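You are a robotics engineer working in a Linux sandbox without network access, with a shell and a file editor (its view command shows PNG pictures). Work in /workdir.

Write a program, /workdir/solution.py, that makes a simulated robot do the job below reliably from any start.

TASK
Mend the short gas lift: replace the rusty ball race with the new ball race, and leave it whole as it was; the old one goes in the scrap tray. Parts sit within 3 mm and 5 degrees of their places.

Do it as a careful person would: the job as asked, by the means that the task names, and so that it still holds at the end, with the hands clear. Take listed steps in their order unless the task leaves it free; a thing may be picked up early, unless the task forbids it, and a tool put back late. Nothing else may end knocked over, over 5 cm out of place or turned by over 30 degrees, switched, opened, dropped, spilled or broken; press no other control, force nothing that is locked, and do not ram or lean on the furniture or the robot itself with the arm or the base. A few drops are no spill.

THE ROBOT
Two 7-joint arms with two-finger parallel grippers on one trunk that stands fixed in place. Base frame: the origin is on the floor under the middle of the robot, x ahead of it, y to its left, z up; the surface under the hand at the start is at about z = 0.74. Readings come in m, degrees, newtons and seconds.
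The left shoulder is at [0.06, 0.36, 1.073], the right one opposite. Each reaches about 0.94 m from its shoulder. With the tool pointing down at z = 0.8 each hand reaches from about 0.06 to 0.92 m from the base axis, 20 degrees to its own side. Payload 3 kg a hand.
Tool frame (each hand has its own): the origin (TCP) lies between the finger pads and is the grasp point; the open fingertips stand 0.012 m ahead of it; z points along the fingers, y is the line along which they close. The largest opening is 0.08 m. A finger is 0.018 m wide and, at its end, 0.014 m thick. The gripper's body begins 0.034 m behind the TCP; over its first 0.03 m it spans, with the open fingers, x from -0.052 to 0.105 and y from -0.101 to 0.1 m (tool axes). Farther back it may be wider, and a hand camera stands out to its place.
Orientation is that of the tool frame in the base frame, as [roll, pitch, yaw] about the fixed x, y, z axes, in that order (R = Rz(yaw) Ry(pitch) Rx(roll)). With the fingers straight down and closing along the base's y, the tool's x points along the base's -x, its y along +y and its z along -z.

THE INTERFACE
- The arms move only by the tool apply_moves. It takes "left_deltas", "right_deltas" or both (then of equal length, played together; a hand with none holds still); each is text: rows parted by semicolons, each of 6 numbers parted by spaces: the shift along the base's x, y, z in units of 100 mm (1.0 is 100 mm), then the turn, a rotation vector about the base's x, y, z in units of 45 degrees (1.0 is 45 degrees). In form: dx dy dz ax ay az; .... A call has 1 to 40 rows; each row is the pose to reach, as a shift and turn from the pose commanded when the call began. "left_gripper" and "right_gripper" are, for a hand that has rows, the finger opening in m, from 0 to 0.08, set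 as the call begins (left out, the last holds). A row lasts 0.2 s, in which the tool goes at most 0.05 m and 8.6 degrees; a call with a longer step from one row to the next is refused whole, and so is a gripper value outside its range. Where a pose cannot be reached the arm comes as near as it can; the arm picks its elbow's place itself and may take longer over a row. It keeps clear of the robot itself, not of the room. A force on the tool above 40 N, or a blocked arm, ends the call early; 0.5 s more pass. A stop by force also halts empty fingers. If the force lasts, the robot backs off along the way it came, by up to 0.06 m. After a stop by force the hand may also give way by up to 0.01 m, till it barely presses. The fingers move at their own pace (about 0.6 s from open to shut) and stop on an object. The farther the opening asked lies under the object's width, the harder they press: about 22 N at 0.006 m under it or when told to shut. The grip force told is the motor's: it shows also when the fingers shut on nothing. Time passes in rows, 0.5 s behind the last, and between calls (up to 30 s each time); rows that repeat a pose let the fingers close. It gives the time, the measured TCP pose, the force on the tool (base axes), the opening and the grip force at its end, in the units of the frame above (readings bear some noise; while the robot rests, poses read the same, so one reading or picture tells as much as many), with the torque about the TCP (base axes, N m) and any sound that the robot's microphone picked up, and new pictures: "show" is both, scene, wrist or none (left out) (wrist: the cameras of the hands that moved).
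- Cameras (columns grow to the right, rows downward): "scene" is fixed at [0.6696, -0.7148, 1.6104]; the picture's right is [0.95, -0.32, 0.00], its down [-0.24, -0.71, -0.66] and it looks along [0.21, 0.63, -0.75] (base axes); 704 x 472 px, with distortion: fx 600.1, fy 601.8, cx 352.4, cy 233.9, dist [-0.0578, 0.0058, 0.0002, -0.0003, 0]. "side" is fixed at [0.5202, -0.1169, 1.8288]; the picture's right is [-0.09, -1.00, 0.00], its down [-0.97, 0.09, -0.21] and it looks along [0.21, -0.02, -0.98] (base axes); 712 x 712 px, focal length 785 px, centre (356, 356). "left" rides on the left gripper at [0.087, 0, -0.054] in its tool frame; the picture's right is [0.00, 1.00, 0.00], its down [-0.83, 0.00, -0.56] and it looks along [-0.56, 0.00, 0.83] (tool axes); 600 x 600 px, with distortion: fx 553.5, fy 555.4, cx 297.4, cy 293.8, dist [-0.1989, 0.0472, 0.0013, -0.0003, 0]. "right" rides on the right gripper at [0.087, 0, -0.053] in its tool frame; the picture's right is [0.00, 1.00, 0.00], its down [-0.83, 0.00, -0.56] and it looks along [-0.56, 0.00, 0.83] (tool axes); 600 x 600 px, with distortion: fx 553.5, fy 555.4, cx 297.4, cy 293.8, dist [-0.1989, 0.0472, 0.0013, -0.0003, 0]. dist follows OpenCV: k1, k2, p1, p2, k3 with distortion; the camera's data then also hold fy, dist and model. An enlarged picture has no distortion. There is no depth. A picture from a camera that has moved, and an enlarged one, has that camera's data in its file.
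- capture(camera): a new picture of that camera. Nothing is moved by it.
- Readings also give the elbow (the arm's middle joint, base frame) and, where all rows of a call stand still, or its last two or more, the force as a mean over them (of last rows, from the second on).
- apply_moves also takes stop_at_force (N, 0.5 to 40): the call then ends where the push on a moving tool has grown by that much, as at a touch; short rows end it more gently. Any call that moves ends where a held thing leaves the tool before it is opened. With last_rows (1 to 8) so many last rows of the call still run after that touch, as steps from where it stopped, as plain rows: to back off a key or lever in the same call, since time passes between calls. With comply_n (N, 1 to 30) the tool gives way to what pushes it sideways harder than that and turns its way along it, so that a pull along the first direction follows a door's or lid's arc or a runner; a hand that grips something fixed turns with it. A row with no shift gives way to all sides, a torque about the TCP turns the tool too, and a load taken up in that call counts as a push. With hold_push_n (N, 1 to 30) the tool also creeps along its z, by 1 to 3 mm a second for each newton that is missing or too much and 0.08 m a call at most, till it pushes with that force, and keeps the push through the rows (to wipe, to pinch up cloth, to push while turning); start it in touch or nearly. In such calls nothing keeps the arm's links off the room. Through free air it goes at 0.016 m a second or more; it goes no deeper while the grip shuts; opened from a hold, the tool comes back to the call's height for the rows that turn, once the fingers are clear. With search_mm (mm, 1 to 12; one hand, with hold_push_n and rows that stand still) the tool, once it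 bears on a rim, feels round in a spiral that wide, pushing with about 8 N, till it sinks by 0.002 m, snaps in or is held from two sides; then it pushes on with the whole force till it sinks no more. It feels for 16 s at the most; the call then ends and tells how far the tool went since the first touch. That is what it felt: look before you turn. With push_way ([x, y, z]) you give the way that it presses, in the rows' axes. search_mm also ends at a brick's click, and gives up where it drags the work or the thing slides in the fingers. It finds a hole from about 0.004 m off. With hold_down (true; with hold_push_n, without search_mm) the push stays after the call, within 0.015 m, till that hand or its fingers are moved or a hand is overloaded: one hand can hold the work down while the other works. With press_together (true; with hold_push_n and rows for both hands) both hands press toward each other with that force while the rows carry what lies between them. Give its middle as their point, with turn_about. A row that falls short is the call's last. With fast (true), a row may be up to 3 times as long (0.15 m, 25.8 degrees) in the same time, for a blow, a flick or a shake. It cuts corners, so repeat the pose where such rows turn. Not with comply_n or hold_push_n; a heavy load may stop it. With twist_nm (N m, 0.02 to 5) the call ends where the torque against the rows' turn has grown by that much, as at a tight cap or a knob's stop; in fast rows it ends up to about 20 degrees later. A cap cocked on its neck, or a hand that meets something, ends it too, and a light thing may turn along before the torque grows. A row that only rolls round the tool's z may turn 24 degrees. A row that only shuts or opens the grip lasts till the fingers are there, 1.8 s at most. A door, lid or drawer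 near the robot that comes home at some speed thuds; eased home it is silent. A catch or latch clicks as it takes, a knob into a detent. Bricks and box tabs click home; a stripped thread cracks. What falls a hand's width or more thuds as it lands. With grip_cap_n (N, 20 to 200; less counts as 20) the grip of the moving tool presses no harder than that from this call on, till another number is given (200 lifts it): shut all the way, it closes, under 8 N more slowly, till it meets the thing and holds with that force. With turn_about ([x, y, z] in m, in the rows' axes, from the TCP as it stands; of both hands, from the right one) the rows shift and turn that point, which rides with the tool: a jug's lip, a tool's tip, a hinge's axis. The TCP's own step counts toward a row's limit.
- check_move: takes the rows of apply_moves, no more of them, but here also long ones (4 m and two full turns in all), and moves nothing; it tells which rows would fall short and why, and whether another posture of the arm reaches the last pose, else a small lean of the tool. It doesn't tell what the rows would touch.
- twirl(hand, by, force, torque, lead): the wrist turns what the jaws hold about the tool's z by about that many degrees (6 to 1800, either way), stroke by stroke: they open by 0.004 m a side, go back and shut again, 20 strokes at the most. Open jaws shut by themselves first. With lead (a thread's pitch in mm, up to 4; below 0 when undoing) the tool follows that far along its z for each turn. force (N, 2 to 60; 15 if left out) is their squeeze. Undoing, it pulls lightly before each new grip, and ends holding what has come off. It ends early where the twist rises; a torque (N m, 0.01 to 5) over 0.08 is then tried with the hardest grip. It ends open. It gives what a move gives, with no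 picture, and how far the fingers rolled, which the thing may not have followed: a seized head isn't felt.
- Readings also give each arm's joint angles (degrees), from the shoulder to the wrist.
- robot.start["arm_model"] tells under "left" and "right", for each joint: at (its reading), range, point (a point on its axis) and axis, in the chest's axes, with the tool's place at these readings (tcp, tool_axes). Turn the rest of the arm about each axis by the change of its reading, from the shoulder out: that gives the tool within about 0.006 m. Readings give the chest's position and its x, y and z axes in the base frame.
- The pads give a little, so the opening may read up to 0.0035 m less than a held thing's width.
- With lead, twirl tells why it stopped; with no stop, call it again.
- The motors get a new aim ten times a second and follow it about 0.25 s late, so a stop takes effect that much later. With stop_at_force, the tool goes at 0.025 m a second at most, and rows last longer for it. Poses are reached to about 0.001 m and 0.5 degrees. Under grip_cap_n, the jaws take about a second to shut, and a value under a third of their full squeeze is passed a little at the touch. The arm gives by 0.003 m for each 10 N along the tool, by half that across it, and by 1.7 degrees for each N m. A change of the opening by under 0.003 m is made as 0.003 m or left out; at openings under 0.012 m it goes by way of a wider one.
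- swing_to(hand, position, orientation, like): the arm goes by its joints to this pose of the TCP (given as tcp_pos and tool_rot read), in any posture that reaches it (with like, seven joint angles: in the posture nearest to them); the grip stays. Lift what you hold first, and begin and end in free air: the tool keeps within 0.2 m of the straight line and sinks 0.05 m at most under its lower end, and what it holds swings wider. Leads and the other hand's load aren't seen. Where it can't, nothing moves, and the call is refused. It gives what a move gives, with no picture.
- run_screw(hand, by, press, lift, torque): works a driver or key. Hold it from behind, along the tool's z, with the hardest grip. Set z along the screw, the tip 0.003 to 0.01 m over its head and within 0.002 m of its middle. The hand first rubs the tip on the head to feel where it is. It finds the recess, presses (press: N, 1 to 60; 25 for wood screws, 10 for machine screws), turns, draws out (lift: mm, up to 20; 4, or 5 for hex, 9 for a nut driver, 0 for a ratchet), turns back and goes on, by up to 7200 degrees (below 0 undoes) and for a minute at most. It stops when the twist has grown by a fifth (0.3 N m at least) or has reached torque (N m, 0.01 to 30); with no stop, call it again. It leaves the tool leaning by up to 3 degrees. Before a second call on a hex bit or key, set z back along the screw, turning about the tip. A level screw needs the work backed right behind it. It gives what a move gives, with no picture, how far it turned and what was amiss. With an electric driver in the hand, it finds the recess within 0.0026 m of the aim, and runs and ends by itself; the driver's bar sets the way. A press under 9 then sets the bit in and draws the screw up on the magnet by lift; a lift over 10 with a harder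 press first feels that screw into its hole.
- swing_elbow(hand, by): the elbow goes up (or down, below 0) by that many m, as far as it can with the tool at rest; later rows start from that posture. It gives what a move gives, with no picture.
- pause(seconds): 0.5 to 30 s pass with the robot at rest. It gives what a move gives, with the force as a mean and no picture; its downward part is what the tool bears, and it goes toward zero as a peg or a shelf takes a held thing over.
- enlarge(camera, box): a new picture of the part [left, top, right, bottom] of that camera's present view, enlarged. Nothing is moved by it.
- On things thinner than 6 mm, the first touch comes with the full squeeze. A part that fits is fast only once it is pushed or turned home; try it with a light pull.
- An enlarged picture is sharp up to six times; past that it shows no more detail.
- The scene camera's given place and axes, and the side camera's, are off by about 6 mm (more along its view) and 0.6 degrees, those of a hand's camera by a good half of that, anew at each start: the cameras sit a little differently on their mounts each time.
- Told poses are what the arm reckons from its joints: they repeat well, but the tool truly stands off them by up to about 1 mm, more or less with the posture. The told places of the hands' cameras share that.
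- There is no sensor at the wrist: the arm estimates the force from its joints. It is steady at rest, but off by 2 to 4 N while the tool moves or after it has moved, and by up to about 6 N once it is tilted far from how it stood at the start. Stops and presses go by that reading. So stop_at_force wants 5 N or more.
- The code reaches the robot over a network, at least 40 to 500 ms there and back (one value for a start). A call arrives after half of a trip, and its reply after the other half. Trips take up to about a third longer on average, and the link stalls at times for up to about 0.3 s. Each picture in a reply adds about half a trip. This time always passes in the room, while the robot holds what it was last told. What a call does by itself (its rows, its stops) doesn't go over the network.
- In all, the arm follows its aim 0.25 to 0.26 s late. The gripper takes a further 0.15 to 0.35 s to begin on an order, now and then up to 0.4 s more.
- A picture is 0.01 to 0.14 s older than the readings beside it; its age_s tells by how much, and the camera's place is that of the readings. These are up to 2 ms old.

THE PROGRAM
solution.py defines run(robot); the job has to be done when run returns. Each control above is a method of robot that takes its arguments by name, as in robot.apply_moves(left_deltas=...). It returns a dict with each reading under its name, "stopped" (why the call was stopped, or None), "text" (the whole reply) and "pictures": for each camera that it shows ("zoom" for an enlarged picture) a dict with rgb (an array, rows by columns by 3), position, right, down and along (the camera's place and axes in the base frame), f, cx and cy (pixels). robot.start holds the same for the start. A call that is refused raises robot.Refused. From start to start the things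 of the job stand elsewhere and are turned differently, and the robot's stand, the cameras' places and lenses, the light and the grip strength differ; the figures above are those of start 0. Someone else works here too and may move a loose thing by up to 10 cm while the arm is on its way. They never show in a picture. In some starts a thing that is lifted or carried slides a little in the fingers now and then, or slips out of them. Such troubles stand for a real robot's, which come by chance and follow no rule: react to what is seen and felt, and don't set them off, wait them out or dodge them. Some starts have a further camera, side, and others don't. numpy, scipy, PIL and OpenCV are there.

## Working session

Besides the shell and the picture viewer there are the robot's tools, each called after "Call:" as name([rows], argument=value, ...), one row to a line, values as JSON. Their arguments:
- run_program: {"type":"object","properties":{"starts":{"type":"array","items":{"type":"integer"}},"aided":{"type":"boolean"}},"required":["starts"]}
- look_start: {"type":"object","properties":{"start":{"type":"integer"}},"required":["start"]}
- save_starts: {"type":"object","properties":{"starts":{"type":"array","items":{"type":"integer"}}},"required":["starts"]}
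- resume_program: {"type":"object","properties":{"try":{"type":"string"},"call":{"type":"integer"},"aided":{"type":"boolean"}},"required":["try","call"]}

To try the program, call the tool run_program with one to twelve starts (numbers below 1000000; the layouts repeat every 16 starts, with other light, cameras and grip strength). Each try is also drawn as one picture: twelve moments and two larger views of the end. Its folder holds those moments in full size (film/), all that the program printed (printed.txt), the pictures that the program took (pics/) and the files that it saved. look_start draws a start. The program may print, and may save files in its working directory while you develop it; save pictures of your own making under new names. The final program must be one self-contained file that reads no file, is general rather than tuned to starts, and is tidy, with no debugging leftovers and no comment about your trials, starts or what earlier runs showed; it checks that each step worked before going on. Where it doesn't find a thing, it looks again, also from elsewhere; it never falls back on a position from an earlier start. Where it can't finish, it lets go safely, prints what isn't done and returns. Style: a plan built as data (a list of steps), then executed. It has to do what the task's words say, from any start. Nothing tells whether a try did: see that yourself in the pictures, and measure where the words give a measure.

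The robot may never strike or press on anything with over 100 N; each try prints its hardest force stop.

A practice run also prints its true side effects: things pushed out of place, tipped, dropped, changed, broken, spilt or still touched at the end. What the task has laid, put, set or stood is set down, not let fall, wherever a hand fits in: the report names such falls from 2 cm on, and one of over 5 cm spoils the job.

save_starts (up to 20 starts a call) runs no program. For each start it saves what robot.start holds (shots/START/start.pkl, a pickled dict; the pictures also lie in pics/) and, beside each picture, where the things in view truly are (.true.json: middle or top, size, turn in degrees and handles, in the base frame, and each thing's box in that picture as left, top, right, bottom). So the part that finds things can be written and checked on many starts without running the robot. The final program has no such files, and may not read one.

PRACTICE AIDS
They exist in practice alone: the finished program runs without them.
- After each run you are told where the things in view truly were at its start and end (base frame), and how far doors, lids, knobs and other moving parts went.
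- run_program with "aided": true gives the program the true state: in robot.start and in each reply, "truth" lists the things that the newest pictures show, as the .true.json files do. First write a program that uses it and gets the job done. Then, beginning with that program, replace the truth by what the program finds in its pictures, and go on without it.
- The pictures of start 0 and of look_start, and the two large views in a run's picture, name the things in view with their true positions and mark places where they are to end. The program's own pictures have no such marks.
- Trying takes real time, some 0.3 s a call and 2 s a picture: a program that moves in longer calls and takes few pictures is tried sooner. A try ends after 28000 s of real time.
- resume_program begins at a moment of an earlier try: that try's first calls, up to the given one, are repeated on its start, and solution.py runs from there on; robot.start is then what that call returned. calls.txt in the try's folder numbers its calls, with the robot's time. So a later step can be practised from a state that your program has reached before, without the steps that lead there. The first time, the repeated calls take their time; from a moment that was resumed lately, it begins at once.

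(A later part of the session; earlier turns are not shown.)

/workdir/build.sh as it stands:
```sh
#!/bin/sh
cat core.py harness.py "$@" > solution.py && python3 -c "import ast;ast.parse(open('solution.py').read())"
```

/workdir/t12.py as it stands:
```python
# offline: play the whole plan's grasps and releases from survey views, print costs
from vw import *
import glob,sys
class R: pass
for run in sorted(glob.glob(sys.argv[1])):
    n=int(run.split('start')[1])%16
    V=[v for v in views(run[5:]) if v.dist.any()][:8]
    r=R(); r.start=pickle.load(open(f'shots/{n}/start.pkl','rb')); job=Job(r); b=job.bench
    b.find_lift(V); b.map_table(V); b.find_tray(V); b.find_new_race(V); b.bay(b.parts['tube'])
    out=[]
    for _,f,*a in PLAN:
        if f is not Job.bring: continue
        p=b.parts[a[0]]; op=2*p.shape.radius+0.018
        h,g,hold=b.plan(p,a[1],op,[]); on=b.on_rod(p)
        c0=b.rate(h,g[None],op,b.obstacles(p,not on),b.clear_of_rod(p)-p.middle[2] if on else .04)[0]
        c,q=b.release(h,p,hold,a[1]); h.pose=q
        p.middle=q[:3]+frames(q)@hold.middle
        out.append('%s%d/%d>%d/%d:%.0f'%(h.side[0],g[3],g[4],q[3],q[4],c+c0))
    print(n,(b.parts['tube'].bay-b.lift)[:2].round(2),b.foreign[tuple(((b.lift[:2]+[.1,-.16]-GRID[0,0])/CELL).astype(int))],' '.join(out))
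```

```bash
cd /workdir && sed -i "s/b.bay(b.parts\['tube'\])/b.choose_bays(b.parts['tube'])/; s/h,g,hold=b.plan(p,a\[1\],op,\[\])/b.choose_bays(p); h,g,hold=b.plan(p,a[1],op,[])/; s/b.parts\['tube'\].bay-b.lift/b.parts['tube'].bays[0]-b.lift/; s/views(run\[5:\]) if v.dist.any()/views(run[5:],range(12)) if v and v.dist.any()/" t12.py && time python3 t12.py 'runs/0[01][09]_*' && ./build.sh fuzz.py
```

```text
0 [ 0.12 -0.02] False r0/0>45/0:0 r45/0>0/0:-0 r0/0>15/0:-0 r15/0>15/0:-1 l0/0>0/0:1 r0/15>15/15:6 r0/0>15/0:0 r15/0>15/0:-1 r15/0>15/0:-1 r45/0>15/0:-0
1 [0.02 0.19] False r0/0>0/0:-1 r0/0>0/0:-1 l0/0>0/0:-1 r0/0>0/0:-1 l-29/-15>60/-15:9 r0/0>0/0:1 r0/0>0/0:-1 l-15/0>-29/0:0 r0/0>0/0:-1 r0/0>0/0:-1
11 [ 0.12 -0.03] False r0/0>45/0:-0 r45/0>0/0:-0 r0/0>15/0:0 r15/0>14/0:-1 l0/0>0/0:-0 r14/0>15/0:-0 r14/0>15/0:-1 r15/0>15/0:-1 r15/0>15/0:-1 r45/0>15/0:-0
3 [0.02 0.17] False r0/0>0/0:-1 r0/0>0/0:-1 l0/0>0/0:-1 r0/0>0/0:-1 l-30/-20>75/-20:8 r15/20>30/20:6 r0/0>30/0:0 l-14/0>-30/0:0 r30/0>30/0:-1 r29/0>30/0:-1
4 [ 0.12 -0.03] False l0/0>-30/0:0 r0/0>0/0:-1 l-29/5>-30/5:2 r0/0>0/0:-1 l-29/0>-30/0:-1 r-15/0>0/0:0 r0/0>0/0:-1 l-30/5>-29/5:2 r0/0>0/0:-1 l-30/0>-29/0:-1
8 [0.13 0.03] False r30/5>0/5:1 r30/5>0/5:1 l0/0>0/0:3 l0/0>0/0:-1 l0/0>0/0:-1 r15/20>30/20:6 l0/0>0/0:-1 l0/0>0/0:-0 r15/5>30/5:2 r30/5>30/5:1
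10 [ 0.13 -0.02] False r0/0>45/0:0 r45/0>0/0:-0 r0/0>30/0:1 r30/0>29/0:-1 l0/0>0/0:1 r30/0>30/0:-1 r29/0>30/0:-1 r30/0>30/0:-0 r30/0>30/0:-1 r45/0>30/0:-0
12 [ 0.13 -0.03] False r0/0>0/0:-1 r0/0>45/0:-0 r30/10>29/10:3 r30/0>0/0:0 l0/0>0/0:-1 r14/15>30/15:5 r0/0>30/0:0 r29/5>30/5:3 r45/0>30/0:-1 r29/0>30/0:-1
13 [0.13 0.04] False r0/0>0/0:-1 l0/0>-30/0:0 l-30/5>-29/5:1 r0/0>0/0:-1 l-30/0>-29/0:-1 r0/0>0/0:-1 r0/0>0/0:-1 l-29/5>-30/5:1 l-30/0>-30/0:-1 r0/0>0/0:-1
14 [ 0.12 -0.03] False r0/0>45/0:-0 r45/0>44/0:-1 r30/10>30/10:3 r30/0>0/0:0 l0/0>0/0:-1 r0/0>0/0:-1 r0/0>0/0:-1 r30/10>30/10:3 r14/0>30/0:0 r45/0>30/0:-1
15 [ 0.12 -0.03] False r0/0>45/0:-0 r45/0>45/0:-0 r45/5>45/5:1 r45/0>45/0:-1 l0/0>0/0:-1 r15/15>30/15:6 r15/0>30/0:0 r30/5>30/5:0 r30/0>30/0:-1 r45/0>30/0:-1
2 [ 0.12 -0.03] False r0/0>45/0:-0 r45/0>44/0:-0 r45/5>44/5:1 r45/0>45/0:-1 l0/0>0/0:-1 r15/15>30/15:7 l0/0>0/0:-0 r29/10>30/10:1 r0/0>30/0:0 r45/0>30/0:-1
5 [0.12 0.05] False r0/0>0/0:-1 l0/0>-14/0:-0 l-15/0>-15/0:-1 r0/0>0/0:-1 l-15/0>-15/0:-1 r15/10>30/10:3 r15/0>30/0:0 l-15/0>-15/0:-1 l-14/0>-15/0:-1 r30/0>30/0:-1
6 [ 0.12 -0.02] False l0/0>-29/0:0 r0/0>0/0:-1 l-30/5>-30/5:2 r0/0>0/0:-1 l-30/0>-29/0:-1 r0/0>0/0:-1 r0/0>0/0:-1 l-30/5>-30/5:2 r0/0>0/0:-1 l-29/0>-30/0:-1
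7 [ 0.12 -0.04] False r0/0>44/0:0 r45/0>0/0:-0 r0/5>30/5:2 r30/0>30/0:-1 l0/0>0/0:-0 r30/0>30/0:-1 r30/0>30/0:-1 r30/5>30/5:1 r30/0>30/0:-1 r44/0>30/0:-0
9 [0.13 0.04] False l0/0>-29/0:0 r0/0>0/0:-1 l-30/5>-29/5:1 r0/0>0/0:-1 l-30/0>-29/0:-1 r15/20>30/20:7 r0/0>30/0:0 l-29/5>-30/5:1 r30/0>30/0:-1 l-29/0>-30/0:-1
real	1m47.673s
user	1m46.686s
sys	0m1.028s
```

Call:
run_program(starts=[114,118,120,121,123,125,126,127,128,129,130,131], aided=true)

```text
start 114: the program ran to its end; ended at 634 s after 291 calls; force stops 0; side effects: none; picture: runs/013_start114/film.png
truly, at the start (base frame, m): ball race middle [0.874, -0.194, 0.752], turned -25.0 degrees; outer tube middle [0.665, -0.025, 0.852], turned -90.0 degrees; thrust washer middle [0.665, -0.025, 0.908], turned -90.0 degrees; retaining cap middle [0.665, -0.025, 0.92], turned -90.0 degrees; scrap tray top [0.725, 0.175, 0.744], turned -90.0 degrees; scrap tray middle [0.725, 0.175, 0.753], turned -90.0 degrees
truly, at the end (base frame, m): ball race middle [0.665, -0.025, 0.89], turned -24.0 degrees; outer tube middle [0.665, -0.025, 0.852], turned 123.0 degrees; thrust washer middle [0.665, -0.026, 0.908], turned -121.0 degrees; retaining cap middle [0.665, -0.025, 0.92], turned 55.0 degrees; rusty ball race middle [0.724, 0.177, 0.748], turned -92.0 degrees; scrap tray top [0.724, 0.179, 0.744], turned -92.0 degrees
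  58.5 DROP ('cap', 'bay', 'at', (0.13, 0.02), 60, 0.03) [0.127 0.026 0.047] [105. -60.   0.]
  62.7 SETBACK the part slipped out of the fingers
  74.4 found cap [0.7729 0.0342 0.7475] [-0.86  0.52  0.  ] 7s
 156.7 DROP ('upper washer', 'bay', 'at', (0.1, -0.099), 0, 0.015) [ 0.097 -0.101  0.029] [0. 0. 0.]
 161.3 SETBACK the part slipped out of the fingers
 169.6 found upper washer [ 0.7669 -0.1186  0.7517] [-0.01  0.44  0.9 ] 5s
 269.5 SETBACK the fingers did not close on the part
 423.7 DROP ('tube', 'rod', 'at', (0.1, 0.1), 50, 0.02) [0.073 0.119 0.102] [150. -50.   0.]
 428.4 SETBACK the part slipped out of the fingers
 443.8 found tube [0.7152 0.0469 0.7625] [-0.97  0.22 -0.01] 2s
 536.8 DRAG cap [0.7729 0.0342 0.7475] [-0.86  0.52  0.  ]
 557.9 SETBACK the part is not where it was
 575.1 found cap [0.7626 0.0436 0.7462] [0. 0. 1.] 1s
 629.5 found rusty race [0.7247 0.1778 0.7476] [0. 0. 1.] 1s
The gas lift is whole again with the new race; the rusty one is in the scrap tray.
 633.6 end cpu 74

start 118: the program ran to its end; ended at 1097 s after 343 calls; force stops 0; side effects: gl washer3 on the floor; picture: runs/013_start118/film.png
truly, at the start (base frame, m): ball race middle [0.764, -0.176, 0.752], turned -168.0 degrees; outer tube middle [0.665, -0.025, 0.852], turned -90.0 degrees; thrust washer middle [0.665, -0.025, 0.908], turned -90.0 degrees; retaining cap middle [0.665, -0.025, 0.92], turned -90.0 degrees; scrap tray top [0.725, 0.175, 0.744], turned -90.0 degrees
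truly, at the end (base frame, m): ball race middle [0.665, -0.025, 0.89], turned 88.0 degrees; outer tube middle [0.665, -0.026, 0.852], turned 87.0 degrees; thrust washer middle [-0.144, -0.36, 0.013], turned 93.0 degrees; retaining cap middle [0.639, 0.093, 0.747], turned -120.0 degrees; rusty ball race middle [0.723, 0.174, 0.748], turned -90.0 degrees; scrap tray top [0.725, 0.175, 0.744], turned -90.0 degrees
 124.2 DROP ('tube', 'bay', 'at', (0.15, -0.05), 50, 0.02) [ 0.148 -0.088  0.09 ] [-90. -50.   0.]
 128.9 SETBACK the part slipped out of the fingers
 229.3 found tube [ 0.8398 -0.0935  0.7673] [ 0.01 -1.    0.1 ] 76s
 280.9 SETBACK the part is not where it was
 385.4 found tube [0.8001 0.0044 0.7653] [-0.34 -0.94 -0.01] 72s
 522.8 DROP ('new race', 'rod', 'at', (0.0, -0.03), 15, 0.03) [-0.003 -0.041  0.048] [75. 35.  0.]
 527.2 SETBACK the part slipped out of the fingers
 543.8 found new race [ 0.6193 -0.1603  0.745 ] [0. 0. 1.] 1s
 661.6 DROP ('top washer', 'rod', 'over') [ 0.    -0.004  0.219] [ 0. -6.  1.]
 666.2 SETBACK the part slipped out of the fingers
1055.3 STUCK the part is nowhere to be seen
Could not fit the top washer: the part is nowhere to be seen.
Not done: fit the top washer; set the cap on the rod; press the cap home; see that the rusty race is still in the tray
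1096.5 end cpu 526

start 120: the program ran to its end; ended at 452 s after 201 calls; force stops 0; side effects: none; picture: runs/013_start120/film.png
truly, at the start (base frame, m): ball race middle [0.833, -0.07, 0.752], turned 105.0 degrees; outer tube middle [0.715, 0.075, 0.852], turned -90.0 degrees; thrust washer middle [0.715, 0.075, 0.908], turned -90.0 degrees; retaining cap middle [0.715, 0.075, 0.92], turned -90.0 degrees; scrap tray top [0.775, 0.275, 0.744], turned -90.0 degrees
truly, at the end (base frame, m): ball race middle [0.715, 0.075, 0.89], turned 104.0 degrees; outer tube middle [0.715, 0.075, 0.852], turned 151.0 degrees; thrust washer middle [0.715, 0.075, 0.908], turned -51.0 degrees; retaining cap middle [0.715, 0.075, 0.92], turned -90.0 degrees; rusty ball race middle [0.772, 0.279, 0.748], turned -89.0 degrees; scrap tray top [0.772, 0.284, 0.744], turned -90.0 degrees
  51.1 NO DROP POSE ('cap', 'bay', 'at', (0.13, 0.02), 60, 0.03)
 141.4 NO DROP POSE ('upper washer', 'bay', 'at', (0.1, -0.099), 0, 0.015)
 268.6 DROP ('tube', 'rod', 'at', (0.1, 0.1), 50, 0.02) [0.085 0.13  0.102] [120. -50.   0.]
 273.3 SETBACK the part slipped out of the fingers
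 307.2 found tube [0.7626 0.1645 0.7703] [-0.88  0.47 -0.01] 31s
 447.7 found rusty race [0.7694 0.2805 0.7477] [0. 0. 1.] 1s
The gas lift is whole again with the new race; the rusty one is in the scrap tray.
 452.1 end cpu 71

start 121: the program ran to its end; ended at 569 s after 244 calls; force stops 0; side effects: none; picture: runs/013_start121/film.png
truly, at the start (base frame, m): ball race middle [0.865, -0.133, 0.752], turned -21.0 degrees; outer tube middle [0.665, 0.025, 0.852], turned -90.0 degrees; thrust washer middle [0.665, 0.025, 0.908], turned -90.0 degrees; retaining cap middle [0.665, 0.025, 0.92], turned -90.0 degrees; scrap tray top [0.725, 0.225, 0.744], turned -90.0 degrees; scrap tray middle [0.725, 0.225, 0.753], turned -90.0 degrees
truly, at the end (base frame, m): ball race middle [0.665, 0.025, 0.89], turned -12.0 degrees; outer tube middle [0.664, 0.025, 0.852], turned -2.0 degrees; thrust washer middle [0.665, 0.025, 0.908], turned -90.0 degrees; retaining cap middle [0.665, 0.025, 0.92], turned -46.0 degrees; rusty ball race middle [0.726, 0.223, 0.748], turned -90.0 degrees; scrap tray top [0.726, 0.225, 0.744], turned -90.0 degrees
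  78.4 NO DROP POSE ('top washer', 'bay', 'at', (0.03, 0.0), 10, 0.03)
 122.2 DROP ('tube', 'bay', 'at', (0.12, -0.03), 50, 0.02) [0.12  0.002 0.107] [-90.  50.   0.]
 127.0 SETBACK the part slipped out of the fingers
 207.4 found tube [0.7869 0.0411 0.7644] [ 0.    1.   -0.01] 54s
 277.0 SETBACK the part slipped out of the fingers
 285.4 found upper washer [0.6749 0.212  0.7545] [-0.91  0.25  0.34] 1s
 285.4 DRAG upper washer [0.6749 0.212  0.7545] [-0.91  0.25  0.34]
 302.8 SETBACK the part is not where it was
 319.4 found upper washer [0.6626 0.2166 0.7447] [0. 0. 1.] 1s
 498.7 SETBACK the part slipped out of the fingers
 507.9 found cap [ 0.693  -0.1763  0.755 ] [0. 0. 1.] 1s
 564.5 found rusty race [0.7269 0.2226 0.7488] [0. 0. 1.] 1s
The gas lift is whole again with the new race; the rusty one is in the scrap tray.
 569.1 end cpu 111

start 123: the program ran to its end; ended at 479 s after 237 calls; force stops 0; side effects: none; picture: runs/013_start123/film.png
truly, at the start (base frame, m): ball race middle [0.822, -0.276, 0.755], turned -70.0 degrees; outer tube middle [0.665, -0.075, 0.852], turned -90.0 degrees; thrust washer middle [0.665, -0.075, 0.908], turned -90.0 degrees; retaining cap middle [0.665, -0.075, 0.92], turned -90.0 degrees; scrap tray top [0.725, 0.125, 0.744], turned -90.0 degrees
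truly, at the end (base frame, m): ball race middle [0.665, -0.075, 0.89], turned -100.0 degrees; outer tube middle [0.664, -0.075, 0.852], turned -60.0 degrees; thrust washer middle [0.665, -0.075, 0.908], turned 135.0 degrees; retaining cap middle [0.665, -0.075, 0.92], turned 74.0 degrees; rusty ball race middle [0.725, 0.126, 0.748], turned -94.0 degrees; scrap tray top [0.725, 0.125, 0.744], turned -90.0 degrees
  59.4 DROP ('cap', 'bay', 'flip', (0.03, 0.12), 75, 0.05) [0.022 0.121 0.065] [-195.  -75.    0.]
  63.5 SETBACK the part slipped out of the fingers
  78.4 found cap [0.6327 0.0615 0.7471] [-0.01 -0.01  1.  ] 1s
 281.1 SETBACK the arm did not get where it was sent
 313.5 DROP ('top washer', 'rod', 'at', (0.12, -0.232), 0, 0.015) [ 0.122 -0.233  0.029] [-45.   0.   0.]
 317.9 SETBACK the part slipped out of the fingers
 326.1 found top washer [ 0.7834 -0.3108  0.7507] [ 0.   -0.45  0.89] 7s
 354.4 SETBACK the fingers did not close on the part
 474.8 found rusty race [0.7284 0.1253 0.7491] [0. 0. 1.] 1s
The gas lift is whole again with the new race; the rusty one is in the scrap tray.
 478.6 end cpu 55

start 125: the program ran to its end; ended at 103 s after 77 calls; force stops 1, the hardest at 40 N; side effects: gl cap is still touched; picture: runs/013_start125/film.png
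truly, at the start (base frame, m): ball race middle [0.752, -0.096, 0.752], turned -84.0 degrees; outer tube middle [0.665, 0.025, 0.852], turned -90.0 degrees; thrust washer middle [0.665, 0.025, 0.908], turned -90.0 degrees; retaining cap middle [0.665, 0.025, 0.92], turned -90.0 degrees; scrap tray top [0.725, 0.225, 0.744], turned -90.0 degrees
truly, at the end (base frame, m): ball race middle [0.752, -0.096, 0.752], turned -84.0 degrees; outer tube middle [0.665, 0.025, 0.852], turned -90.0 degrees; thrust washer middle [0.665, 0.025, 0.908], turned -90.0 degrees; retaining cap middle [0.885, -0.095, 0.85], turned 131.0 degrees; scrap tray top [0.725, 0.225, 0.744], turned -90.0 degrees; leaflet middle [1.107, 0.101, 0.873], turned -93.0 degrees; scrap tray middle [0.725, 0.225, 0.753], turned -90.0 degrees; tilt housing middle [0.919, -0.505, 0.766], turned -89.0 degrees
  62.9 SETBACK the arm did not get where it was sent
  64.7 SETBACK the arm did not get where it was sent
  66.6 SETBACK the arm did not get where it was sent
  68.4 SETBACK the arm did not get where it was sent
  70.2 SETBACK the arm did not get where it was sent
  71.8 SETBACK the arm did not get where it was sent
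  73.6 SETBACK the arm did not get where it was sent
  75.4 SETBACK the arm did not get where it was sent
  77.2 SETBACK the arm did not get where it was sent
  78.9 SETBACK the arm did not get where it was sent
  80.5 SETBACK the arm did not get where it was sent
  82.3 SETBACK the arm did not get where it was sent
  82.3 STUCK the arm did not get where it was sent
Could not pull the cap off: the arm did not get where it was sent.
Not done: pull the cap off; take the top washer off; take the outer tube off; take the upper washer off; put the rusty race in the scrap tray; fit the new race; fit the upper washer; fit the outer tube; fit the top washer; set the cap on the rod; press the cap home; see that the rusty race is still in the tray
  84.0 SETBACK the arm did not get where it was sent
  85.8 SETBACK the arm did not get where it was sent
  87.7 SETBACK the arm did not get where it was sent
  89.4 SETBACK the arm did not get where it was sent
  91.1 SETBACK the arm did not get where it was sent
  92.8 SETBACK the arm did not get where it was sent
  94.5 SETBACK the arm did not get where it was sent
  96.3 SETBACK the arm did not get where it was sent
  98.0 SETBACK the arm did not get where it was sent
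  99.7 SETBACK the arm did not get where it was sent
 101.4 SETBACK the arm did not get where it was sent
 103.2 SETBACK the arm did not get where it was sent
 103.2 STUCK the arm did not get where it was sent
Could not take the hands away: the arm did not get where it was sent.
 103.2 end cpu 18

start 126: the program ran to its end; ended at 848 s after 332 calls; force stops 0; side effects: none; picture: runs/013_start126/film.png
truly, at the start (base frame, m): ball race middle [0.773, -0.195, 0.752], turned -112.0 degrees; outer tube middle [0.665, -0.025, 0.852], turned -90.0 degrees; thrust washer middle [0.665, -0.025, 0.908], turned -90.0 degrees; retaining cap middle [0.665, -0.025, 0.92], turned -90.0 degrees; scrap tray top [0.725, 0.175, 0.744], turned -90.0 degrees
truly, at the end (base frame, m): rubber buffer middle [0.665, -0.025, 0.867], turned -90.0 degrees; thrust washer middle [0.665, -0.025, 0.882], turned -90.0 degrees; ball race middle [0.665, -0.025, 0.89], turned -111.0 degrees; thrust washer middle [0.665, -0.025, 0.897], turned -97.0 degrees; outer tube middle [0.601, -0.143, 0.765], turned -131.0 degrees; thrust washer middle [0.688, -0.324, 0.743], turned -90.0 degrees; retaining cap middle [0.638, 0.093, 0.747], turned -137.0 degrees; rusty ball race middle [0.724, 0.183, 0.748], turned -91.0 degrees; scrap tray top [0.725, 0.187, 0.744], turned -97.0 degrees
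  60.5 DROP ('cap', 'bay', 'at', (0.13, 0.02), 60, 0.03) [0.13  0.015 0.047] [-90. -60.   0.]
  65.4 SETBACK the part slipped out of the fingers
  84.0 found cap [0.7831 0.012  0.7474] [0. 0. 1.] 1s
 197.5 DROP ('upper washer', 'bay', 'at', (0.1, -0.099), 0, 0.015) [ 0.098 -0.096  0.028] [30.  0.  0.]
 202.2 SETBACK the part slipped out of the fingers
 211.1 found upper washer [ 0.764  -0.1198  0.753 ] [0.01 0.44 0.9 ] 5s
 420.2 DROP ('tube', 'rod', 'at', (0.1, 0.1), 50, 0.02) [0.063 0.121 0.09 ] [150. -50.   0.]
 425.3 SETBACK the part slipped out of the fingers
 441.7 found tube [0.7187 0.0828 0.7654] [-1.    0.02 -0.  ] 2s
 473.6 SETBACK the arm did not get where it was sent
 478.9 SETBACK the arm did not get where it was sent
 484.4 SETBACK the arm did not get where it was sent
 489.7 SETBACK the arm did not get where it was sent
 542.7 SETBACK the part is not where it was
 567.4 found tube [ 0.8266 -0.0008  0.7651] [ 0.25 -0.97  0.01] 4s
 686.2 SETBACK the part is not where it was
 742.2 found tube [0.7984 0.0558 0.7663] [-0.3  -0.95  0.01] 40s
 795.7 SETBACK the arm did not get where it was sent
 801.0 SETBACK the arm did not get where it was sent
 806.0 SETBACK the arm did not get where it was sent
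 811.5 SETBACK the arm did not get where it was sent
 816.9 SETBACK the arm did not get where it was sent
 816.9 STUCK the arm did not get where it was sent
Could not fit the outer tube: the arm did not get where it was sent.
Not done: fit the outer tube; fit the top washer; set the cap on the rod; press the cap home; see that the rusty race is still in the tray
 848.0 end cpu 181

start 127: the program ran to its end; ended at 477 s after 230 calls; force stops 0; side effects: none; picture: runs/013_start127/film.png
truly, at the start (base frame, m): ball race middle [0.867, -0.19, 0.752], turned -77.0 degrees; outer tube middle [0.665, -0.025, 0.852], turned -90.0 degrees; thrust washer middle [0.665, -0.025, 0.908], turned -90.0 degrees; retaining cap middle [0.665, -0.025, 0.92], turned -90.0 degrees; scrap tray top [0.725, 0.175, 0.744], turned -90.0 degrees
truly, at the end (base frame, m): ball race middle [0.665, -0.026, 0.89], turned -131.0 degrees; outer tube middle [0.664, -0.025, 0.852], turned 74.0 degrees; thrust washer middle [0.665, -0.026, 0.908], turned -83.0 degrees; retaining cap middle [0.665, -0.025, 0.92], turned -24.0 degrees; rusty ball race middle [0.724, 0.175, 0.748], turned -89.0 degrees; scrap tray top [0.725, 0.175, 0.744], turned -90.0 degrees
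  75.5 NO DROP POSE ('top washer', 'bay', 'at', (0.03, 0.0), 10, 0.03)
 113.5 DROP ('tube', 'bay', 'at', (0.12, -0.03), 50, 0.02) [ 0.113 -0.065  0.096] [-105.  -50.    0.]
 117.6 SETBACK the part slipped out of the fingers
 150.2 found tube [ 0.7467 -0.0715  0.7617] [-0.34 -0.94  0.01] 22s
 269.9 SETBACK a finger met something
 403.8 DROP ('cap', 'rod', 'at', (0.04, 0.1), 70, 0.06) [0.036 0.099 0.075] [150. -70.   0.]
 408.0 SETBACK the part slipped out of the fingers
 423.8 found cap [0.6308 0.1116 0.747 ] [0. 0. 1.] 1s
 473.6 found rusty race [0.7244 0.1763 0.7467] [0. 0. 1.] 1s
The gas lift is whole again with the new race; the rusty one is in the scrap tray.
 477.4 end cpu 65

start 128: the program ran to its end; ended at 455 s after 210 calls; force stops 0; side effects: none; picture: runs/013_start128/film.png
truly, at the start (base frame, m): ball race middle [0.882, -0.292, 0.752], turned 151.0 degrees; outer tube middle [0.665, -0.125, 0.852], turned -90.0 degrees; thrust washer middle [0.665, -0.125, 0.908], turned -90.0 degrees; retaining cap middle [0.665, -0.125, 0.92], turned -90.0 degrees; scrap tray top [0.725, 0.075, 0.744], turned -90.0 degrees; scrap tray middle [0.725, 0.075, 0.753], turned -90.0 degrees
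truly, at the end (base frame, m): ball race middle [0.665, -0.125, 0.89], turned 156.0 degrees; outer tube middle [0.665, -0.125, 0.852], turned -45.0 degrees; thrust washer middle [0.665, -0.125, 0.908], turned -21.0 degrees; retaining cap middle [0.665, -0.125, 0.92], turned -26.0 degrees; rusty ball race middle [0.723, 0.074, 0.748], turned -90.0 degrees; scrap tray top [0.725, 0.075, 0.744], turned -90.0 degrees
  83.5 DROP ('top washer', 'bay', 'at', (0.058, -0.02), 0, 0.02) [ 0.063 -0.025  0.038] [150.  20.   0.]
  88.1 SETBACK the part slipped out of the fingers
 123.4 found top washer [ 0.7406 -0.1435  0.7435] [0. 0. 1.] 20s
 156.4 SETBACK the part slipped out of the fingers
 167.8 found top washer [ 0.719  -0.2681  0.7498] [0. 0. 1.] 1s
 244.7 NO DROP POSE ('rusty race', 'tray', 'at', (0.1, -0.15), 20, 0.04)
 412.3 NO DROP POSE ('cap', 'rod', 'at', (0.035, 0.02), 50, 0.05)
 450.4 found rusty race [0.7225 0.0724 0.7468] [0. 0. 1.] 1s
The gas lift is whole again with the new race; the rusty one is in the scrap tray.
 454.8 end cpu 59

start 129: the program ran to its end; ended at 591 s after 253 calls; force stops 1, the hardest at 40 N; side effects: none; picture: runs/013_start129/film.png
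truly, at the start (base frame, m): ball race middle [0.796, -0.126, 0.752], turned 70.0 degrees; outer tube middle [0.665, 0.025, 0.852], turned -90.0 degrees; thrust washer middle [0.665, 0.025, 0.908], turned -90.0 degrees; retaining cap middle [0.665, 0.025, 0.92], turned -90.0 degrees; scrap tray top [0.772, 0.065, 0.744], turned 98.0 degrees
truly, at the end (base frame, m): ball race middle [0.665, 0.025, 0.89], turned 73.0 degrees; outer tube middle [0.664, 0.025, 0.852], turned -90.0 degrees; thrust washer middle [0.665, 0.025, 0.908], turned -87.0 degrees; retaining cap middle [0.665, 0.025, 0.92], turned 173.0 degrees; rusty ball race middle [0.768, 0.081, 0.748], turned -1.0 degrees; scrap tray top [0.772, 0.065, 0.744], turned 98.0 degrees
  75.1 DROP ('cap', 'bay', 'flip', (0.03, 0.12), 75, 0.05) [0.024 0.118 0.064] [165. -75.   0.]
  79.8 SETBACK the part slipped out of the fingers
 118.2 found cap [0.5574 0.1193 0.7491] [ 0.65 -0.76  0.08] 17s
 144.1 SETBACK the arm did not get where it was sent
 151.4 SETBACK the part slipped out of the fingers
 160.8 found top washer [ 0.6879 -0.1153  0.7559] [0. 0. 1.] 1s
 370.4 DROP ('tube', 'rod', 'at', (0.02, 0.11), 45, 0.02) [0.033 0.135 0.107] [ 60. -45.   0.]
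 375.7 SETBACK the part slipped out of the fingers
 385.8 found tube [0.6891 0.2212 0.791 ] [0. 0. 1.] 1s
 433.7 SETBACK the part is not where it was
 451.1 found top washer [ 0.7261 -0.1494  0.7518] [0. 0. 1.] 1s
 470.0 DROP ('top washer', 'rod', 'at', (0.12, -0.232), 0, 0.015) [ 0.123 -0.229  0.03 ] [15.  0.  0.]
 475.2 SETBACK the part slipped out of the fingers
 484.1 found top washer [ 0.7873 -0.2016  0.7521] [0. 0. 1.] 7s
 586.0 found rusty race [0.768  0.0798 0.7477] [0. 0. 1.] 1s
The gas lift is whole again with the new race; the rusty one is in the scrap tray.
 590.8 end cpu 79

start 130: the program ran to its end; ended at 430 s after 226 calls; force stops 0; side effects: none; picture: runs/013_start130/film.png
truly, at the start (base frame, m): ball race middle [0.874, -0.194, 0.752], turned -25.0 degrees; outer tube middle [0.665, -0.025, 0.852], turned -90.0 degrees; thrust washer middle [0.665, -0.025, 0.908], turned -90.0 degrees; retaining cap middle [0.665, -0.025, 0.92], turned -90.0 degrees; scrap tray top [0.725, 0.175, 0.744], turned -90.0 degrees
truly, at the end (base frame, m): ball race middle [0.665, -0.025, 0.89], turned -25.0 degrees; outer tube middle [0.664, -0.026, 0.852], turned -75.0 degrees; thrust washer middle [0.665, -0.025, 0.908], turned 131.0 degrees; retaining cap middle [0.665, -0.025, 0.92], turned -45.0 degrees; rusty ball race middle [0.724, 0.174, 0.748], turned -91.0 degrees; scrap tray top [0.725, 0.175, 0.744], turned -90.0 degrees
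 107.7 DROP ('tube', 'bay', 'at', (0.15, -0.05), 50, 0.02) [ 0.151 -0.08   0.107] [90. 50.  0.]
 112.2 SETBACK the part slipped out of the fingers
 127.1 found tube [ 0.7437 -0.0622  0.7631] [-0.42 -0.91 -0.02] 4s
 192.1 SETBACK the part slipped out of the fingers
 200.1 found upper washer [ 0.7376 -0.1366  0.7496] [0. 0. 1.] 1s
 255.9 NO DROP POSE ('new race', 'rod', 'at', (0.0, -0.03), 15, 0.03)
 345.3 DROP ('top washer', 'rod', 'over') [ 0.001 -0.007  0.219] [30.  5.  1.]
 349.2 SETBACK the part slipped out of the fingers
 354.7 found top washer [ 0.8071 -0.316   0.741 ] [0. 0. 1.] 3s
 426.4 found rusty race [0.7259 0.1753 0.7493] [0. 0. 1.] 1s
The gas lift is whole again with the new race; the rusty one is in the scrap tray.
 430.0 end cpu 48

start 131: the program ran to its end; ended at 438 s after 213 calls; force stops 0; side effects: none; picture: runs/013_start131/film.png
truly, at the start (base frame, m): ball race middle [0.844, -0.091, 0.752], turned 151.0 degrees; outer tube middle [0.665, 0.075, 0.852], turned -90.0 degrees; thrust washer middle [0.665, 0.075, 0.908], turned -90.0 degrees; retaining cap middle [0.665, 0.075, 0.92], turned -90.0 degrees; scrap tray top [0.795, 0.104, 0.744], turned -19.0 degrees
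truly, at the end (base frame, m): ball race middle [0.665, 0.075, 0.89], turned -175.0 degrees; outer tube middle [0.665, 0.075, 0.852], turned -87.0 degrees; thrust washer middle [0.665, 0.075, 0.908], turned -87.0 degrees; retaining cap middle [0.665, 0.075, 0.92], turned -75.0 degrees; rusty ball race middle [0.795, 0.102, 0.748], turned 11.0 degrees; scrap tray top [0.795, 0.104, 0.744], turned -19.0 degrees
  63.3 SETBACK the arm did not get where it was sent
  64.9 SETBACK the arm did not get where it was sent
  66.5 SETBACK the arm did not get where it was sent
  68.1 SETBACK the arm did not get where it was sent
 178.8 DROP ('upper washer', 'bay', 'near') [ 0.002 -0.026  0.218] [-0.  0. -0.]
 183.2 SETBACK the part slipped out of the fingers
 193.3 found upper washer [0.5975 0.0407 0.7441] [0. 0. 1.] 3s
 250.4 DROP ('new race', 'rod', 'at', (0.098, -0.135), 0, 0.03) [ 0.102 -0.135  0.048] [0. 0. 0.]
 254.8 SETBACK the part slipped out of the fingers
 262.9 found new race [ 0.7576 -0.0594  0.7558] [-0.28 -0.08  0.96] 1s
 433.8 found rusty race [0.7949 0.1037 0.7473] [0. 0. 1.] 1s
The gas lift is whole again with the new race; the rusty one is in the scrap tray.
 438.1 end cpu 42
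```

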